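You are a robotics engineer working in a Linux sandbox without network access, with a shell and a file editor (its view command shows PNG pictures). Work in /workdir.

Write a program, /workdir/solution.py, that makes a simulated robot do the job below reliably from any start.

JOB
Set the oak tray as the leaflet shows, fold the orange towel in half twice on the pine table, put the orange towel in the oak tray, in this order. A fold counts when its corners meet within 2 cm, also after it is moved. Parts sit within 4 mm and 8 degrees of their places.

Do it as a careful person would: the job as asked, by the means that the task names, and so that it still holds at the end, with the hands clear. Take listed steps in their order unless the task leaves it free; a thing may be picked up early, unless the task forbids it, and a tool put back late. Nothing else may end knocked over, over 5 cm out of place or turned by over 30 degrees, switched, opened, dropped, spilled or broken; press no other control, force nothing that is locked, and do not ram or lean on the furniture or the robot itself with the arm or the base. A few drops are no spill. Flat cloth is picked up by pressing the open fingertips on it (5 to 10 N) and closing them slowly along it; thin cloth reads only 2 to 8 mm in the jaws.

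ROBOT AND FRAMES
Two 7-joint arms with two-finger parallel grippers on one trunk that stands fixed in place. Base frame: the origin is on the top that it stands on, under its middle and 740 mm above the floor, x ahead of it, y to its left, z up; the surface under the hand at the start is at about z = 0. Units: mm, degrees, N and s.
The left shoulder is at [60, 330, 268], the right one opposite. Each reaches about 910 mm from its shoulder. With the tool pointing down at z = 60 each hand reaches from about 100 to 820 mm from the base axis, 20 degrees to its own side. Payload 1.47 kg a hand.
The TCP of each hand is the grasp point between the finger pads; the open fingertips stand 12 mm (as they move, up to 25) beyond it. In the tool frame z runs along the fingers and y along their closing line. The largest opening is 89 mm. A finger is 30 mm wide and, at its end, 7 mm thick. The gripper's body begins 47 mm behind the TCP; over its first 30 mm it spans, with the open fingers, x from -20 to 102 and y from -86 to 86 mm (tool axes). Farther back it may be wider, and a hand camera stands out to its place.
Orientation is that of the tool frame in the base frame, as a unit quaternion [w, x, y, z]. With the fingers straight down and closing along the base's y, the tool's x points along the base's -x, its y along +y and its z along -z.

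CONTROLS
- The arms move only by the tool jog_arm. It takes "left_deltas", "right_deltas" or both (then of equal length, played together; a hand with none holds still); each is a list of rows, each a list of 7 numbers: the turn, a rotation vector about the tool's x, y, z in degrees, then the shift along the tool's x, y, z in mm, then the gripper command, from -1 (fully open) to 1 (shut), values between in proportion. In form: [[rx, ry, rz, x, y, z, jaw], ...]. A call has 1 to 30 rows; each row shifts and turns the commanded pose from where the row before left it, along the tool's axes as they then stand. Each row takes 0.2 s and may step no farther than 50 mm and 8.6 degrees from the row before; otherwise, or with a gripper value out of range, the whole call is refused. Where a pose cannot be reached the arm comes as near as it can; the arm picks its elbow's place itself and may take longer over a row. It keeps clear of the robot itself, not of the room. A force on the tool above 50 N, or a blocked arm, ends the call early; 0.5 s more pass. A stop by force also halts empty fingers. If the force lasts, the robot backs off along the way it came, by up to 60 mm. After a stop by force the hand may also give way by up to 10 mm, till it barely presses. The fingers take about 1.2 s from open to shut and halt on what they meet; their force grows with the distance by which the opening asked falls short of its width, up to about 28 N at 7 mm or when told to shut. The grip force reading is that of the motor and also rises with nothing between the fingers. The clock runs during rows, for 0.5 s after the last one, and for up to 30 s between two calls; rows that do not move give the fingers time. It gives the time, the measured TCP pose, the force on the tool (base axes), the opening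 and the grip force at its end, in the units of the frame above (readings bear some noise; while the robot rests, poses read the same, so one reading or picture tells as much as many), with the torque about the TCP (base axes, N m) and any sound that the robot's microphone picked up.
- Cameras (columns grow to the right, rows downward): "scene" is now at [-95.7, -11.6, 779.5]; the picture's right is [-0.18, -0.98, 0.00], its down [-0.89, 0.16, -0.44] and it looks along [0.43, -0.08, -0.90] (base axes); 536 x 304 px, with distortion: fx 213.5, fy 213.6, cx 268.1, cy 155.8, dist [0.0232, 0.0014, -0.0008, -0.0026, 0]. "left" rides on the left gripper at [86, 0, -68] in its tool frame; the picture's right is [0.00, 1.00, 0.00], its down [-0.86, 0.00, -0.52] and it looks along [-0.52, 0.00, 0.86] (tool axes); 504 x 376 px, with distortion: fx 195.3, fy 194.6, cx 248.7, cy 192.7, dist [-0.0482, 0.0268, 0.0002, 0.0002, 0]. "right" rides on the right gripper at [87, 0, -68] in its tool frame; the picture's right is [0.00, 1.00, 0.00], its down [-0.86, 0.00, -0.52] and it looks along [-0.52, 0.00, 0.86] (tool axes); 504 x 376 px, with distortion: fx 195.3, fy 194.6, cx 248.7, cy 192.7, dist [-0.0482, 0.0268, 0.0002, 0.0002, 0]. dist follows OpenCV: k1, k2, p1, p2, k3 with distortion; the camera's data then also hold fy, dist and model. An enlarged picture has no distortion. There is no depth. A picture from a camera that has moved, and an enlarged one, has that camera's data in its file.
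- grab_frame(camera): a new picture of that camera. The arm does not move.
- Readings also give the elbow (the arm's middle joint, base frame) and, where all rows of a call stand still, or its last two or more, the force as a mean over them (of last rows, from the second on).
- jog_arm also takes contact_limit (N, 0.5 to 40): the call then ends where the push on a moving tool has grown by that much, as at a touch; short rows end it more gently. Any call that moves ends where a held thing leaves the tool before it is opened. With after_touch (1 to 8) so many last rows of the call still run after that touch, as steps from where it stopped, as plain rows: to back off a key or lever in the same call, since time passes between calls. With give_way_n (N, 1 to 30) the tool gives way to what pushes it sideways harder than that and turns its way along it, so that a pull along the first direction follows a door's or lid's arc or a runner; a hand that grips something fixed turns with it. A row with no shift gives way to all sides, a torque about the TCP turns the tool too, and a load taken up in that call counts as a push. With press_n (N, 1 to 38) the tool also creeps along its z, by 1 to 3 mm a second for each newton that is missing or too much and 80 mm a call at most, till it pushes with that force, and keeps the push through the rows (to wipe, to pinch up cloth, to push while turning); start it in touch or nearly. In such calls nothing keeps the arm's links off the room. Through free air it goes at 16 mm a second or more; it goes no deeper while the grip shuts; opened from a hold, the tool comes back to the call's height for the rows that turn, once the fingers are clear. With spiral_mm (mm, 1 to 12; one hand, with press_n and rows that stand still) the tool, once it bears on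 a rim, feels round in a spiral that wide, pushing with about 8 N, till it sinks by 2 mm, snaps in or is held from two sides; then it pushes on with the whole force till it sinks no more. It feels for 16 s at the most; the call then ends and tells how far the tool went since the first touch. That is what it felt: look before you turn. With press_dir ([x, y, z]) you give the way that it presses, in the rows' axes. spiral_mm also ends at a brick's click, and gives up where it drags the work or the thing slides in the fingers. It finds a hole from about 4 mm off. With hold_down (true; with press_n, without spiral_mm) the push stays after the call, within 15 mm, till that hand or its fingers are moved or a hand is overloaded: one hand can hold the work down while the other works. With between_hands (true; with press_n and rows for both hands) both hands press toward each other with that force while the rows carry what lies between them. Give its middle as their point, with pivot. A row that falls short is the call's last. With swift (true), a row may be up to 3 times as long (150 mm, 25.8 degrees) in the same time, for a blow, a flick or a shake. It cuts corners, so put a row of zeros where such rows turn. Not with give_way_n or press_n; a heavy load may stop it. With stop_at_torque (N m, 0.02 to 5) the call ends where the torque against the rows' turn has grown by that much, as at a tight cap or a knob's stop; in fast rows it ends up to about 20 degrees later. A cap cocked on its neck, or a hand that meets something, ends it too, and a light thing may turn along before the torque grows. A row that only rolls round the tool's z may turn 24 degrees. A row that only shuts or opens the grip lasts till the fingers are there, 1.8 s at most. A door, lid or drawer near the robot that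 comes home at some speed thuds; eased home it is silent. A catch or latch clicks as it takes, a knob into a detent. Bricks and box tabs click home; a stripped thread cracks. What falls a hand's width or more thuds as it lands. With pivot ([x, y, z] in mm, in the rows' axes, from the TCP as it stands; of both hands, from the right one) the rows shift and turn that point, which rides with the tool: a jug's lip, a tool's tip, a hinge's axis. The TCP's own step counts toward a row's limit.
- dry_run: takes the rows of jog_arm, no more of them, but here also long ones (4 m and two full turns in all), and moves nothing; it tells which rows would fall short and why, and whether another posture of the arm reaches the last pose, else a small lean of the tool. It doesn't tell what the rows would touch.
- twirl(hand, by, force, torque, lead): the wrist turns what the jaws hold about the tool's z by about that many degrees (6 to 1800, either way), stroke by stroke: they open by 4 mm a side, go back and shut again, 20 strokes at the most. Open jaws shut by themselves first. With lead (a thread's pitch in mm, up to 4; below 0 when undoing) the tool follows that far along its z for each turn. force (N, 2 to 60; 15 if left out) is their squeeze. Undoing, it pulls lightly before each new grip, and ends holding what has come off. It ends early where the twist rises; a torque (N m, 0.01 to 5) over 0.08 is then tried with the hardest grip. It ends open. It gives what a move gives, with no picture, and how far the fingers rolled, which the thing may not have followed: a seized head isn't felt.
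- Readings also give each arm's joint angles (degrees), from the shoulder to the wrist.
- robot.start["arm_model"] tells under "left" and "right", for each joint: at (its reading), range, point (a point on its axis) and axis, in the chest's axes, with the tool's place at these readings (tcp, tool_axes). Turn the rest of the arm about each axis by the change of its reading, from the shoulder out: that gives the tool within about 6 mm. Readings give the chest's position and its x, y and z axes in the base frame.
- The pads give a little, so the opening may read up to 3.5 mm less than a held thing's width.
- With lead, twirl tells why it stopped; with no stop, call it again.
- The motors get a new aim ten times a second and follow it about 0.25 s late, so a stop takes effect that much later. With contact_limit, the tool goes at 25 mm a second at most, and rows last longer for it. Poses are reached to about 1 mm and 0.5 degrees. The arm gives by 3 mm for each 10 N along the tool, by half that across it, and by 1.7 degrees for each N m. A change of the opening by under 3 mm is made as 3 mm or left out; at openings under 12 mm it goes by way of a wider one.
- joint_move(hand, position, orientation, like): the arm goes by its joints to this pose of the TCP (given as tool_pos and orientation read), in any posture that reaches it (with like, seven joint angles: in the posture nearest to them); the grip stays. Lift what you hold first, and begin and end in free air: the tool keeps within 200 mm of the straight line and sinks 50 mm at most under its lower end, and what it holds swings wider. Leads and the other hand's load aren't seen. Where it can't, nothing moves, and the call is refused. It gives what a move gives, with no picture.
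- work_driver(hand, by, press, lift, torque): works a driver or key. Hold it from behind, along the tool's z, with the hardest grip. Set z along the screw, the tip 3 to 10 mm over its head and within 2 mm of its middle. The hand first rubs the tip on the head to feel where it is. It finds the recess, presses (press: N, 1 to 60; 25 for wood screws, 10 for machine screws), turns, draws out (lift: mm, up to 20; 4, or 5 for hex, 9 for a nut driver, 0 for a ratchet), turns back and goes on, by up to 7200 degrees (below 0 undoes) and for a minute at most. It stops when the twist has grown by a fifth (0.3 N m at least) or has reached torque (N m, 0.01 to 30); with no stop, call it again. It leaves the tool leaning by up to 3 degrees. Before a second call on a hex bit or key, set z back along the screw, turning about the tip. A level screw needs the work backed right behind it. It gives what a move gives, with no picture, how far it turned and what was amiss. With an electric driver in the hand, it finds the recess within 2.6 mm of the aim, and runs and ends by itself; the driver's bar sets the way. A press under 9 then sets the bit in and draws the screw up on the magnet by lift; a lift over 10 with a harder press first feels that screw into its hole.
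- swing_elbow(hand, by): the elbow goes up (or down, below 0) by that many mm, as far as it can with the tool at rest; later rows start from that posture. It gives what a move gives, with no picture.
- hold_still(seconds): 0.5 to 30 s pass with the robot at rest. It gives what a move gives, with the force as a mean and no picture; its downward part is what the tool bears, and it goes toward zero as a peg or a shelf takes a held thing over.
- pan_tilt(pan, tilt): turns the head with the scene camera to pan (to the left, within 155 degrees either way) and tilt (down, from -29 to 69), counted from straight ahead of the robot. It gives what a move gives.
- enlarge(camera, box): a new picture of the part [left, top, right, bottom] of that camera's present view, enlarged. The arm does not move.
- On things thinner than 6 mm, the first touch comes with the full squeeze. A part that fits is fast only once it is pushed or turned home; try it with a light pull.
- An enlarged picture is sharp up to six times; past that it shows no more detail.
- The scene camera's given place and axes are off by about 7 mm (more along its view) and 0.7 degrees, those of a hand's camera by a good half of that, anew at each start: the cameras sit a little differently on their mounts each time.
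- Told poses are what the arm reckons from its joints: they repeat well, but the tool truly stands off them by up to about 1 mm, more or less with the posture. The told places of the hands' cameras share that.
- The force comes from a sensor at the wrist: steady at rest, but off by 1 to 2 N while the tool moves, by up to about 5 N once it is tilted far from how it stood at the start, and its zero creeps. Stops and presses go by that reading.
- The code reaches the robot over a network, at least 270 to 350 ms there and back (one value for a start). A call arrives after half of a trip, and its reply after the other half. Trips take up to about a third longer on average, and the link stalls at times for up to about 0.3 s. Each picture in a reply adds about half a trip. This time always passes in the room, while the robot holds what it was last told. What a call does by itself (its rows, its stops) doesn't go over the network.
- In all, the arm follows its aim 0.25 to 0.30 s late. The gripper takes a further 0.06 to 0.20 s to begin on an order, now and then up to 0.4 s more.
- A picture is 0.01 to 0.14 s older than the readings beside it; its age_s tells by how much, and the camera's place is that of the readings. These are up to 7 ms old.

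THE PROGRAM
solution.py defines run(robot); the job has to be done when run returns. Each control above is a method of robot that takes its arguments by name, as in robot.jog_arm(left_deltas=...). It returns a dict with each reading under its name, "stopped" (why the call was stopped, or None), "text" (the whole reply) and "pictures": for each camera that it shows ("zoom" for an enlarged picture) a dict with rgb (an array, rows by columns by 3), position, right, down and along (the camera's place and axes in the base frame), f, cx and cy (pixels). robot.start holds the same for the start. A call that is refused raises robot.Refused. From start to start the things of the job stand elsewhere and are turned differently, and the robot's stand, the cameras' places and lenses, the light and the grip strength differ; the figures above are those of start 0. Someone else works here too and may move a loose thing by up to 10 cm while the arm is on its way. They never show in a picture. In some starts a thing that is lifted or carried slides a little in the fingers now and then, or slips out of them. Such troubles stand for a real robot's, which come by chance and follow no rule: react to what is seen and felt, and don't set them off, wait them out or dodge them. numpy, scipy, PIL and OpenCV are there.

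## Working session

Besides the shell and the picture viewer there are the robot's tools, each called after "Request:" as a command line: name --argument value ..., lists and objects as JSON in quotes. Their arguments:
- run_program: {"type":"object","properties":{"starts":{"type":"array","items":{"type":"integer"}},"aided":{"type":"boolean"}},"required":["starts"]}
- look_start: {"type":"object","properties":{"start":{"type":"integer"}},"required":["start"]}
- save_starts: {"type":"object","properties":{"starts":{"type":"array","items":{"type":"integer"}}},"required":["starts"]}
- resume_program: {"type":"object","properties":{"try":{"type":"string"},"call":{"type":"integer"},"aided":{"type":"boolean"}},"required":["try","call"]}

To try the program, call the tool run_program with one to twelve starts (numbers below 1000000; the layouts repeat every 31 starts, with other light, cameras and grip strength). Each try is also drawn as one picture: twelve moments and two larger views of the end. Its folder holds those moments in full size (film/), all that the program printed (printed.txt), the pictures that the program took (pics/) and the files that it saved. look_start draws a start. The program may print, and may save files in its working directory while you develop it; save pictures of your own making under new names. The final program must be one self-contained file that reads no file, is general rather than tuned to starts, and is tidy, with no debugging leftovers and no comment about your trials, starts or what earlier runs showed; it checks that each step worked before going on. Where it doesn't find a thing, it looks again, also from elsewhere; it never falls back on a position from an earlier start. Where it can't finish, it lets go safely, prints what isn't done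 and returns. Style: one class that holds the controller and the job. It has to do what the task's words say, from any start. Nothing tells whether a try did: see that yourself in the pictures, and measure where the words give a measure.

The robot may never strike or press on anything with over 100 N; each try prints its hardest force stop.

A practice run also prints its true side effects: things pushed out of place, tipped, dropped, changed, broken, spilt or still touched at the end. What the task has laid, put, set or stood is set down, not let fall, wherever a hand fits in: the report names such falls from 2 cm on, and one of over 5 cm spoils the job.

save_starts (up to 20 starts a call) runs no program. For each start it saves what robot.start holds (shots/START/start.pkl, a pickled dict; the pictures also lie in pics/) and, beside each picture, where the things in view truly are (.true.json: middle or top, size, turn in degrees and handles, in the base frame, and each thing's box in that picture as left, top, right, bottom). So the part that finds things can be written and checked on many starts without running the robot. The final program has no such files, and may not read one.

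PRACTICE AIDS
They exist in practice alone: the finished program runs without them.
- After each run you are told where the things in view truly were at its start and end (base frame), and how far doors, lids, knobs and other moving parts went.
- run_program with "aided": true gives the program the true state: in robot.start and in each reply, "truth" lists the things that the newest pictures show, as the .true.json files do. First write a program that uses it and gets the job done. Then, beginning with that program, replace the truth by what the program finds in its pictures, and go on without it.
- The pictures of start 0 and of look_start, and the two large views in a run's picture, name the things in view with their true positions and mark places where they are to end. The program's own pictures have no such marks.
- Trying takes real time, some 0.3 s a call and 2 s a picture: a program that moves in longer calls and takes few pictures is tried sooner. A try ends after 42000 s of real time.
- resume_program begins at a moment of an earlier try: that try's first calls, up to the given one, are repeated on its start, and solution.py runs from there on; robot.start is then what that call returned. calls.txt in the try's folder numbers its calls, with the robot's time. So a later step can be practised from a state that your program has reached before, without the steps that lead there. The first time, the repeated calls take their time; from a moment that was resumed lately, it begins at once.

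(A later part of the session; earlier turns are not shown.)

```bash
cd /workdir; wc -l src/*.py; cat dev/mk.sh
```

```text
  159 src/0_geometry.py
  333 src/1_vision.py
   88 src/2_cloth.py
   88 src/3_arm.py
  296 src/4_control.py
  243 src/5_tray.py
  364 src/6_towel.py
 1571 total
#!/bin/bash
# mk.sh MAIN [RUN N] : dev build = src + trace + main (+ the job's state at my call number N of RUN, for boot())
cd /workdir; rm -f tmp/v.png; cat src/[0-8]*.py dev/trace.py dev/$1.py > solution.py
python3 - $2 $3 >> solution.py <<'P'
import sys,pickle,zlib,base64
st=None
if len(sys.argv)>2:
    f=open(f'runs/{sys.argv[1]}/states.pkl','rb')
    while True:
        try: n,s=pickle.load(f)
        except EOFError: break
        if n>int(sys.argv[2]): break
    st=base64.b64encode(zlib.compress(pickle.dumps(s)))
print('_STATE=',st)
P
python3 -m py_compile solution.py
```

```bash
cd /workdir; cat src/0_geometry.py src/3_arm.py
```

```text
"""Sets the oak tray as the leaflet shows, folds the orange towel twice and lays it in the tray.

Lengths are mm, angles degrees. A pose is a pair (position, axes) in the base frame.
"""
import contextlib
import itertools

import cv2
import numpy as np
from scipy.ndimage import gaussian_filter1d, minimum_filter1d
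from scipy.optimize import least_squares
from scipy.signal import correlate
from scipy.spatial import KDTree
from scipy.spatial.transform import Rotation

SHOULDER = {"left": np.array([60.0, 330.0, 268.0]), "right": np.array([60.0, -330.0, 268.0])}
SIDE = {"left": -1, "right": 1}
FULL_OPEN = 88.8
TOWEL = 395, 275
AHEAD, LEFT, UP = np.eye(3)


class Setback(Exception):
    """A step did not work; it may be tried again."""


# ---------------------------------------------------------------- geometry

def other(hand):
    return "left" if hand == "right" else "right"


def rot(vector):
    return Rotation.from_rotvec(vector, degrees=True).as_matrix()


def rotvec(matrix):
    return Rotation.from_matrix(matrix).as_rotvec(degrees=True)


def norm(v):
    return np.linalg.norm(v, axis=-1)


def unit(v):
    return np.asarray(v, float) / np.maximum(norm(v), 1e-9)[..., None]


def bearing(v):
    return float(np.degrees(np.arctan2(v[1], v[0])))


def toward(angle):
    return np.array([np.cos(np.radians(angle)), np.sin(np.radians(angle)), 0.0])


def angle_between(a, b):
    return np.degrees(np.arccos(np.clip((unit(a) * unit(b)).sum(-1), -1, 1)))


def swing(a, b):
    """The shortest rotation vector that takes direction a to b."""
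    return unit(np.cross(a, b)) * angle_between(a, b)


def wrap(angle, period=360):
    return (angle + period / 2) % period - period / 2


def at(p, z):
    return np.array([p[0], p[1], z], float)


def placed(pose, points):
    return pose[0] + np.asarray(points, float) @ pose[1].T


def within(pose, points):
    return (np.asarray(points, float) - pose[0]) @ pose[1]


def compose(outer, inner):
    return placed(outer, inner[0]), outer[1] @ inner[1]


def inverse(pose):
    return -pose[0] @ pose[1], pose[1].T


def raised(pose, by):
    return pose[0] + by * UP, pose[1]


def attitude(heading, lean=0.0, lean_to=0.0):
    """Tool axes with the camera side at `heading` and the fingers leaning from straight down toward `lean_to`."""
    return rot(np.cross(toward(lean_to), UP) * lean) @ rot(UP * heading) @ np.diag([1.0, -1.0, -1.0])


def carrying(along, lean):
    """Tool axes that hold the folded towel by its corners, its short edge at `along` and its diagonal downward."""
    return rot(toward(along + 25) * lean) @ attitude(along + 25, 33, along + 25)


def outstretched(rise, lean, heading=0.0):
    """Tool axes with the fingers leaning to the left and then raised toward the front."""
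    return rot(UP * heading) @ rot(LEFT * -rise) @ attitude(0, lean, 90)


def split(axes):
    """The heading of tool axes and their lean as a rotation vector."""
    lean = swing(-UP, axes[:, 2])
    return bearing(rot(-lean) @ axes[:, 0]), lean


def tip_length(width):
    """How far the fingertips stand beyond the TCP at this opening."""
    return float(np.interp(width, [0, 20, 30, 40, 50, 70, FULL_OPEN], [24.5, 25.1, 24.8, 24.1, 22.7, 18.6, 12.1]))


def spot(point, axes, z):
    """The pose that puts the shut fingertips over `point`, their lowest edge at height z."""
    return at(point, z + 10 * abs(axes[2, 0]) + 4 * abs(axes[2, 1])) - 25 * axes[:, 2], axes


def ring(z, x, y=None, corner=None):
    """A circle of radius x, or a rounded rectangle with half sides x and y, at height z."""
    y, corner = (x, x) if y is None else (y, corner)
    angles = np.radians(np.arange(5, 360, 10))
    c, s = np.cos(angles), np.sin(angles)
    return np.c_[np.sign(c) * (x - corner) + corner * c, np.sign(s) * (y - corner) + corner * s, np.full(36, z)]


def along_loop(loop, count):
    """Evenly spaced points round a closed polygon, and its direction at each."""
    sides = np.roll(loop, -1, 0) - loop
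    ends = np.cumsum(norm(sides))
    marks = (np.arange(count) + 0.5) * ends[-1] / count
    i = np.searchsorted(ends, marks)
    return loop[i] + sides[i] - unit(sides[i]) * (ends[i] - marks)[:, None], unit(sides[i])


def hand_pieces(width):
    """Convex pieces of the fingers and the gripper's body, in tool axes."""
    tip, half = tip_length(width), width / 2
    pad = [(x, half + y, tip - back) for back, wide, thick in ((0, 10, 7), (30, 15, 14))
           for x in (-wide, wide) for y in (0, thick)]
    link = pad[4:] + [(x, y, -47) for x in (-17, 17) for y in (0.7 * half, 0.5 * half + 64)]
    body = list(itertools.product((-20, 40), (-60, 60), (-47, -77)))
    return [np.array(piece) * [1, side, 1] for piece in (pad, link) for side in (1, -1)] + [np.array(body, float)]


def hand_cloud(width):
    """Points spread through the fingers, the gripper's body, the camera and the wrist, in tool axes."""
    rest = [((40, 102), (-22, 22), (-47, -95)), ((-42, 42), (-42, 42), (-105, -200))]
    pieces = hand_pieces(width) + [np.array(list(itertools.product(*spans))) for spans in rest]
    return np.concatenate([np.linspace(a, b, 4) for piece in pieces for a, b in itertools.combinations(piece, 2)])


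SIDEWAYS = attitude(80, 75, 80)


# ---------------------------------------------------------------- arm kinematics

class Arm:
    """One arm's kinematics, worked out for many postures (rows of joint angles) at once."""

    def __init__(self, hand, model):
        self.hand = hand
        self.zero, self.range, self.points, self.axes, self.tcp = (
            np.array(model[key], float) for key in ("at", "range", "point", "axis", "tcp"))
        self.range[[3, 5], 0] = 25, 3  # a straighter elbow or wrist is too near its singularity
        self.range[1, 1] = 36  # beyond it the elbow can no longer be swung outward
        self.tool_axes = np.array(model["tool_axes"]).T
        self.leaflet = np.array([[0.0, 0.0, -1e4]])

    def forward(self, postures):
        turn, shift, points, axes = np.eye(3)[None].repeat(len(postures), 0), SHOULDER[self.hand] * UP, [], []
        for point, axis, change in zip(self.points, self.axes, (postures - self.zero).T):
            points.append(turn @ point + shift)
            axes.append(turn @ axis)
            turn = turn @ rot(change[:, None] * axis)
            shift = points[-1] - turn @ point
        return turn @ self.tcp + shift, turn @ self.tool_axes, np.stack(points, 1), np.stack(axes, 1)

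    def reach(self, postures, pose, rounds):
        """The least joint changes toward a pose, as the robot's own controller makes them, and what is left."""
        postures = postures.copy()
        for _ in range(rounds):
            tcp, tool, points, axes = self.forward(postures)
            miss = np.c_[pose[0] - tcp, rotvec(pose[1] @ tool.transpose(0, 2, 1))]
            rates = np.concatenate([np.radians(np.cross(axes, tcp[:, None] - points)), axes], 2)
            step = (rates @ np.linalg.solve(rates.transpose(0, 2, 1) @ rates + 1e-3 * np.eye(6), miss[..., None]))[..., 0]
            postures += step / np.maximum(1, abs(step).max(1, keepdims=True) / 25)
        return postures, abs(miss).max(1)

    def postures(self, pose):
        out = bearing(pose[0] - SHOULDER[self.hand])
        roll = SIDE[self.hand] * wrap(out - split(pose[1])[0])
        seeds = np.array([[first, second, 0.8 * wrap(SIDE[self.hand] * out - first), 100, fifth, 50, roll - fifth]
                          for first in range(10, 171, 10) for second in (-85, -35, 40) for fifth in (-80, 0, 80)], float)
        found, miss = self.reach(seeds, pose, 16)
        found = wrap(found[miss < 0.5])
        found = found[(found[:, 0] > 0) & (self.margin(found) > 0)]
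        return found[np.unique(np.round(found / 4), axis=0, return_index=True)[1]]

    def room(self, postures):
        """The least margin to the leaflet or the table."""
        tcp, tool, points, axes = self.forward(postures)
        along, inward = SIDE[self.hand] * axes[:, 2], SIDE[self.hand] * axes[:, 1]
        sheet = (self.leaflet - points[0, 0]).T
        a, b, c = along @ sheet, inward @ sheet, np.cross(along, inward) @ sheet
        upper_arm = np.sqrt((a - a.clip(0, 290)) ** 2 + (b - b.clip(0, 85)) ** 2 + c ** 2).min(1) - 62
        links = np.stack([points[:, 3], points[:, [3, 5]].mean(1), points[:, 5], points[:, 6] - 97 * tool[:, :, 2]], 1)
        forearm = norm(links[:, :, None] - self.leaflet).min((1, 2)) - 75
        wrist = norm((tcp - 130 * tool[:, :, 2])[:, None] - self.leaflet).min(1) - 50
        return np.min([upper_arm, forearm, wrist, links[..., 2].min(1) - 140], 0)

    def margin(self, postures):
        """The least margin to a joint's stop."""
        return np.minimum(postures - self.range[:, 0], self.range[:, 1] - postures).min(1)

    def rehearse(self, postures, poses):
        """The least room, and the least margin to a joint's stop, on the way through the poses from each posture."""
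        margins = []
        for pose in poses:
            postures, miss = self.reach(postures, pose, 3)
            margins.append([self.room(postures), np.where(miss > 3, -miss - 20, self.margin(postures))])
        return np.min(margins, 0)


def coordinates(hand, pose, roll=0.0):
    """A pose as position, heading and lean, the heading unwound to where the wrist can roll."""
    heading, lean = split(pose[1])
    middle = bearing(pose[0] - SHOULDER[hand]) - SIDE[hand] * roll
    return np.r_[pose[0], middle + wrap(heading - middle), lean]


def tracks(starts, paths, step, turn):
    """Each hand's path cut into small steps, the hands passing their waypoints together."""
    rows = {hand: [starts[hand]] for hand in paths}
    for goals in zip(*paths.values()):
        ends = {hand: coordinates(hand, goal) for hand, goal in zip(paths, goals)}
        gaps = [ends[hand] - rows[hand][-1] for hand in paths]
        count = int(max(max(norm(gap[:3]) / step, (abs(gap[3]) + norm(gap[4:])) / turn) for gap in gaps)) + 1
        for hand in paths:
            rows[hand] += list(np.linspace(rows[hand][-1], ends[hand], count + 1)[1:])
    return {hand: [(row[:3], rot(row[4:]) @ attitude(row[3])) for row in rows[hand]] for hand in paths}
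```

```bash
cd /workdir; cat src/4_control.py
```

```text
# ---------------------------------------------------------------- controller and job

class Job:
    GRIP_HEIGHT = {"yellow": 4, "pink": 4, "teal": 4, "crock": 6, "cork": 6.5, "dish": 9, "soap": 7}
    HOLDER = {"cork": "crock", "soap": "dish"}
    SEAT_HEIGHT = {"cork": 25.5, "soap": 13}
    SURVEY = {"left": [(450, 300, 300, -135, 0, 0), (540, 320, 240, -90, 30, -20), (470, 260, 250, -45, 0, 0),
                       (480, 200, 210, -10, 28, -90), (500, 330, 230, 10, 22, 150), (480, 420, 280, -60, 20, 30),
                       (450, 500, 300, -90, 0, 0)],
              "right": [(450, -260, 300, 135, 0, 0), (580, -250, 240, 90, 30, 0), (520, -240, 230, 45, 0, 0),
                        (430, -270, 230, 0, 22, 180), (450, -110, 230, 0, 0, 0), (430, 80, 220, -15, 25, 110),
                        (520, -20, 230, -60, 0, 0)]}
    # x from the table's far edge, share of the strip's length and y from its right end, z, and the tool's angles
    PAGE_TURN = [(0, 1, -45, 75, 16, -35, 0), (-45, 1, -110, 101, 16, -15, -30), (-40, 0.5, 0, 101, 21, 5, -10),
                 (-22, 0.25, 20, 95, 23, 10, 10), (-12, 0, 85, 104, 25, 10, 10), (-8, 0, 61, 97, 28, 10, 10),
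                 (-6, 0, 46, 69, 30, 10, 10), (-4, 0, 32, 35, 30, 6, 10), (-9, 0, 12, 65, 30, 2, 10), (-40, 0, 30, 120, 30, 0, 10)]

    def __init__(self, robot):
        self.robot, self.last = robot, robot.start
        self.arms = {hand: Arm(hand, robot.start["arm_model"][hand]) for hand in SIDE}
        self.opening = {hand: FULL_OPEN for hand in SIDE}
        self.mount = {camera: np.zeros(6) for camera in ("scene", *SIDE)}
        self.lens = {hand: View(robot.start["pictures"][hand], np.zeros(6)) for hand in SIDE}
        for hand, lens in self.lens.items():
            lens.pose = compose(inverse(self.pose(hand)), lens.told)
        self.where, self.match, self.set, self.held = {}, {}, [], None
        self.cloth, self.edge, self.missed = np.zeros((0, 3)), None, []

    # ------------------------------------------------------------ moving

    def call(self, control, **arguments):
        reply = getattr(self.robot, control)(**arguments)
        if "left_tool_pos" in reply:
            self.last = reply
        if self.held:
            name, hand, hold = self.held
            if "left the tool" in reply["text"] or self.width(hand) < 12:
                self.held = None
            else:
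                self.where[name] = compose(self.pose(hand), inverse(hold))
        return reply

    def pose(self, hand):
        w, *vector = self.last[hand + "_orientation"]
        return np.array(self.last[hand + "_tool_pos"], float), Rotation.from_quat([*vector, w]).as_matrix()

    def width(self, hand):
        return self.last[hand + "_width"]

    def joints(self, hand):
        return np.array([self.last[hand + "_joint angles"]], float)

    def here(self, hand):
        return coordinates(hand, self.pose(hand), self.joints(hand)[0, 6])

    def jaw(self, hand):
        return float(1 - 2 * min(self.opening[hand] / FULL_OPEN, 1))

    def transit(self, hand, legs, end, sway):
        """The room of the arm and the hand while the joints turn from posture to posture, for many such ways."""
        arm, start = self.arms[hand], self.pose(hand)
        corners = np.r_[np.concatenate(hand_pieces(self.width(hand))), [[102, 0, -47]]]
        floor = min(placed(start, corners)[:, 2].min(), placed(end, corners)[:, 2].min(), 120) - 25
        margins = []
        for i in range(1, 2 * len(legs) - 2):
            between = (legs[i // 2] + legs[(i + 1) // 2]) / 2
            tcp, tool = arm.forward(between)[:2]
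            margins += [arm.room(between) + 4, tcp[:, 2] + (tool[:, 2] @ corners.T).min(1) - floor,
                        sway + 10 - norm(tcp - start[0] - i / (2 * len(legs) - 2) * (end[0] - start[0])),
                        tcp[:, 2] - min(start[0][2], end[0][2]) + 45]
        return np.min(margins, 0)

    def plan(self, hand, path, sway=150):
        """The room that the arm has along a path, and the postures to go through first if the present one won't do.

        The posture may change on the way to the path's start, or beforehand with the tool at rest.
        """
        arm, now, start = self.arms[hand], self.joints(hand), self.pose(hand)
        best = arm.rehearse(now, tracks({hand: self.here(hand)}, {hand: path}, 50, 12)[hand][1:]).min(), []
        for end, *rest in (path, [start, *path]):
            postures = arm.postures(end) if best[0] < 10 else []
            if len(postures):
                legs, change = np.linspace(now, postures, 5), abs(postures - now).max(1)
                if end is start:
                    legs = np.array([arm.reach(leg, start, 6)[0] for leg in legs])
                room = arm.rehearse(postures, tracks({hand: coordinates(hand, end)}, {hand: rest}, 50, 12)[hand]).min(0)
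                room = np.minimum(room, self.transit(hand, legs, end, sway))
                i = np.argmax(np.minimum(room, 16) - change / 40)
                size = change[i] / 40 if end is start else abs(postures[i, 0] - now[0, 0]) / 80
                if room[i] > best[0] + 2:
                    best = room[i], legs[[4] if size < 1 else [2, 4] if size < 2 else [1, 2, 3, 4], i]
        return best

    def ready(self, hand, path, sway=150, least=-6):
        """Goes to the start of a path, in a posture from which the arm can follow all of it."""
        room, legs = self.plan(hand, path, sway)
        if room < least:
            raise Setback(f"the {hand} arm has no room for that")
        with contextlib.suppress(self.robot.Refused):
            for leg in legs:
                (tcp,), (tool,) = self.arms[hand].forward(leg[None])[:2]
                *vector, w = Rotation.from_matrix(tool).as_quat().tolist()
                self.call("joint_move", hand=hand, position=tcp.tolist(), orientation=[w, *vector], like=leg.tolist())
        self.move(hand, path[0])

    def follow(self, paths, step=45, **options):
        """Moves the hands through their waypoints. With a contact limit, tells whether something was touched."""
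        rows = {}
        for hand, poses in tracks({hand: self.here(hand) for hand in paths}, paths, step, 8).items():
            arm, now = self.arms[hand], self.joints(hand)
            if arm.rehearse(now, poses)[0, 0] < min(-12, arm.room(now)[0] - 5):
                raise Setback(f"the {hand} arm would run out of room")
            steps = [compose(inverse(a), b) for a, b in zip(poses, poses[1:])]
            rows[hand + "_deltas"] = [np.r_[rotvec(turn), shift, self.jaw(hand)].tolist() for shift, turn in steps]
        for first in range(0, len(steps), 30):
            reply = self.call("jog_arm", **{key: value[first:first + 30] for key, value in rows.items()}, **options)
            if reply["stopped"] and "contact_limit" in options and "left the tool" not in reply["stopped"]:
                return True
            if reply["stopped"] or "out of reach" in reply["text"]:
                raise Setback(reply["stopped"] or "a pose is out of reach")
        return False

    def move(self, hand, *path, **options):
        return self.follow({hand: path}, **options)

    def grip(self, hands, width):
        """Opens or shuts the jaws. A grip that stalls before it squeezes is eased and shut again."""
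        self.opening.update({hand: width for hand in hands})
        self.call("jog_arm", **{hand + "_deltas": [[0] * 6 + [self.jaw(hand)]] for hand in hands})
        for hand in list(hands) * 2:
            if width == 0 and self.last[hand + "_gripper_force"] < 13:
                eased = 1 - 2 * min((self.width(hand) + 6) / FULL_OPEN, 1)
                self.call("jog_arm", **{hand + "_deltas": [[0] * 6 + [eased], [0] * 6 + [1]]})

    def grip_on_the_way(self, hand, width, shift):
        """Takes the jaws to an opening while the hand makes a short move."""
        before, self.opening[hand] = self.jaw(hand), width
        step = (np.array(shift) / 5 @ self.pose(hand)[1]).tolist()
        jaws = np.linspace(before, self.jaw(hand), 6)[1:].tolist()
        self.call("jog_arm", **{hand + "_deltas": [[0, 0, 0, *step, jaw] for jaw in jaws]})

    def press(self, hand, force, **options):
        self.call("jog_arm", **{hand + "_deltas": [[0] * 6 + [self.jaw(hand)]] * 7}, press_n=force, **options)

    def rise(self, hand, height):
        position, axes = self.pose(hand)
        if position[2] < height - 5:
            self.move(hand, (at(position, height), axes), step=30)

    def park(self, hand):
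        home = np.array([440.0, -470 * SIDE[hand], 290]), attitude(70 * SIDE[hand])
        if norm(self.pose(hand)[0] - home[0]) > 50:
            self.rise(hand, 170)
            if self.plan(hand, [home])[0] < 4:
                self.rise(hand, 260)
            self.ready(hand, [home], sway=200, least=-12)

    def clearance(self, points, ignore=(), table=True):
        """How near points come to the table, the cloths and the other things."""
        gaps = [points[:, 2].min() + 3] * table
        for name, pose in self.where.items():
            x, y, z = within(pose, points).T
            if name == "leaflet":
                gaps.append(np.maximum(0.877 * (x - 94) + 0.48 * z, abs(y) - 210).min())
            elif name == "tray":
                outside = np.max([abs(x) - 135, abs(y) - 140, z + 3 - np.where(x > 53, WELL_TOP, TRAY_RIM)], 0)
                in_bay = np.min([88 - abs(x - BAY_MIDDLE[0]), 131 - abs(y), z + 3 - TRAY_FLOOR], 0)
                gaps.append(np.maximum(outside, in_bay).min() + 99 * (name in ignore))
            elif name not in ignore:
                gaps.append(SHAPES[name].distance(pose, points).min())
        if len(self.cloth):
            gaps.append(np.maximum(KDTree(self.cloth[:, :2]).query(points[:, :2])[0], points[:, 2] - 80).min() + 2)
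        return min(gaps)

    # ------------------------------------------------------------ looking

    def view_of(self, camera, picture):
        pieces = [placed(self.pose(camera), piece) for piece in hand_pieces(self.width(camera))] if camera in SIDE else []
        return View(picture, self.mount[camera], pieces)

    def look(self, camera):
        return self.view_of(camera, self.call("grab_frame", camera=camera)["pictures"][camera])

    def close_up(self, hand, point, radius):
        lens = self.lens[hand]
        corners = within(self.pose(hand), point) + box((-radius, radius), (-radius, radius), [0]) @ lens.pose[1].T
        pixels = np.int32(np.clip(lens.project(corners), 0, np.array(lens.clear.shape[::-1]) - 1))
        if np.ptp(pixels, axis=0).min() < 40:
            return self.look(hand)
        reply = self.call("enlarge", camera=hand, box=np.r_[pixels.min(0), pixels.max(0)].tolist())
        return self.view_of(hand, reply["pictures"]["zoom"])

    def survey(self):
        """Looks the table over with both hands, calibrates their cameras and finds everything."""
        views = {hand: [self.look(hand)] for hand in SIDE}
        self.follow({hand: [(at(self.pose(hand)[0] * [0.9, 1, 1], 300), self.pose(hand)[1])] for hand in SIDE})
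        for stops in zip(*self.SURVEY.values()):
            self.follow({hand: [(np.array(stop[:3], float), attitude(*stop[3:]))] for hand, stop in zip(SIDE, stops)})
            for hand in SIDE:
                views[hand].append(self.look(hand))
        for hand in SIDE:
            self.mount[hand] = calibrate(views[hand])
            for view in views[hand]:
                view.remount(self.mount[hand])
        for name in ("leaflet", "tray", "board", *PARTS):
            self.where[name] = search(name, views["right"][2:] + views["left"][3:5], self.open_table(name))[1]
        self.cloth = Outline(views["left"][1:4], 12, self.bare_table()).inside
        self.edge = far_edge(views["left"] + views["right"])
        sheet = [(94 - z * 145 / 265, y, z) for z, count in ((265, 22), (200, 8), (130, 8), (60, 8))
                 for y in np.linspace(-210, 210, count)]
        for arm in self.arms.values():
            arm.leaflet = placed(self.where["leaflet"], sheet)

    def open_table(self, name):
        if name == "leaflet":
            return GRID[..., 0] < 240
        x, y, _ = np.moveaxis(within(self.where["leaflet"], GRID), -1, 0)
        in_reach = np.min([norm(GRID - at(shoulder, 0)) for shoulder in SHOULDER.values()], 0) < 690
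        return ((x > 105) | (abs(y) > 220)) & (abs(GRID[..., 0] - 450) < 270) & in_reach

    def bare_table(self):
        """The spots of an outline that are not on the tray or the board, whose wood is nearly the towel's colour."""
        return np.all([SHAPES[name].distance(self.where[name], Outline.SPOTS + 4 * UP) > 5 for name in ("tray", "board")], 0)

    def find_again(self, name, tried):
        """Looks the whole table over for a thing that is not at the spots tried."""
        self.park("left")
        self.rise("right", 200)
        views = []
        for stop in self.SURVEY["right"][1:]:
            self.ready("right", [(np.array(stop[:3], float), attitude(*stop[3:]))])
            views.append(self.look("right"))
        untried = np.all([norm(GRID - at(point, 0)) > 35 for point in tried], 0)
        self.where[name] = search(name, views, self.open_table(name) & untried)[1]

    def focus(self, name):
        """The point to look at: a part's middle, or the tray's next empty well."""
        if name in PARTS:
            return np.minimum(self.where[name][0], [np.inf, np.inf, 55])
        empty = [(80, 0.8 * well[1], WELL_TOP) for part, well in WELLS.items() if part not in self.set]
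        return placed(self.where[name], (empty + [(50, 0, WELL_TOP)])[0])

    def view_on(self, hand, name):
        """A close view of a thing, less what the parts in the hand or in the tray cover."""
        view = self.close_up(hand, self.focus(name), 75 if name in PARTS else 300 if self.held or "dish" in self.set else 150)
        for part in self.set * (name == "tray") + list(self.held[:1] if self.held else ()):
            view.hide(placed(self.where[part], SHAPES[part].points))
        return view

    def still_there(self, hand, name):
        view, before = self.view_on(hand, name), self.where[name]
        if name in PARTS:
            score, pose = refine(SHAPES[name], [view], before, [3, 3, 0], [0, 0, 4])
        else:
            score, pose = locate(name, [view], before, self.open_table(name))
        across = np.cross(pose[0] - before[0], unit(before[0] - view.pose[0]))
        return score > 0.45 * self.match[name] and norm(across) < (4 if name in PARTS else 6)

    def keep_track(self, views, but):
        """Follows loose parts that someone has moved, so that the hands keep clear of them."""
        for name in set(BRIGHT_PARTS) - {but, *self.set, self.held and self.held[0]}:
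            points = placed(self.where[name], 0.7 * SHAPES[name].points)[None]
            in_sight = [view for view in views if sample(view.clear, view.project(points)).all()]
            if in_sight and colour_vote(SHAPES[name].colour, in_sight, points).mean() < 0.1:
                score, pose = search(name, views, self.open_table(name) & (norm(GRID - at(points[0, 0], 0)) < 125))
                if score > 0.25:
                    self.where[name] = pose

    def inspect(self, name):
        """Measures a thing from opposite sides, and searches for it if it has gone."""
        tried, height = [], 210 if name == "tray" and "dish" in self.set else 150
        for attempt in range(6):
            middle, paths = self.focus(name), {}
            for hand in ("right", "left")[:1 + (name in PARTS)]:
                out = bearing(middle - SHOULDER[hand]) / 2 + 25 * (attempt % 2)
                headings = sorted((out - 75, out + 75), key=lambda heading: abs(heading - self.here(hand)[3]))
                paths[hand] = [(at(middle, height) + 15 * toward(heading), attitude(heading)) for heading in headings]
            hand = self.held[1] if self.held else max(paths, key=lambda hand: min(self.plan(hand, paths[hand])[0], 4))
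            self.park(other(hand))
            self.rise(hand, 150)
            self.ready(hand, paths[hand])
            views, wide = [self.view_on(hand, name)], [self.look(hand)]
            self.move(hand, paths[hand][1])
            views.append(self.view_on(hand, name))
            self.keep_track(wide + [self.look(hand)], name)
            score, pose = locate(name, views, self.where[name], self.open_table(name))
            if score > 0.32 - 0.01 * attempt:
                self.where[name], self.match[name] = pose, score
                if norm(self.focus(name) - middle) < 30:
                    return views
            elif attempt % 2:
                tried.append(middle)
                self.find_again(name, tried)
        raise Setback(f"the {name} is not to be seen")
```

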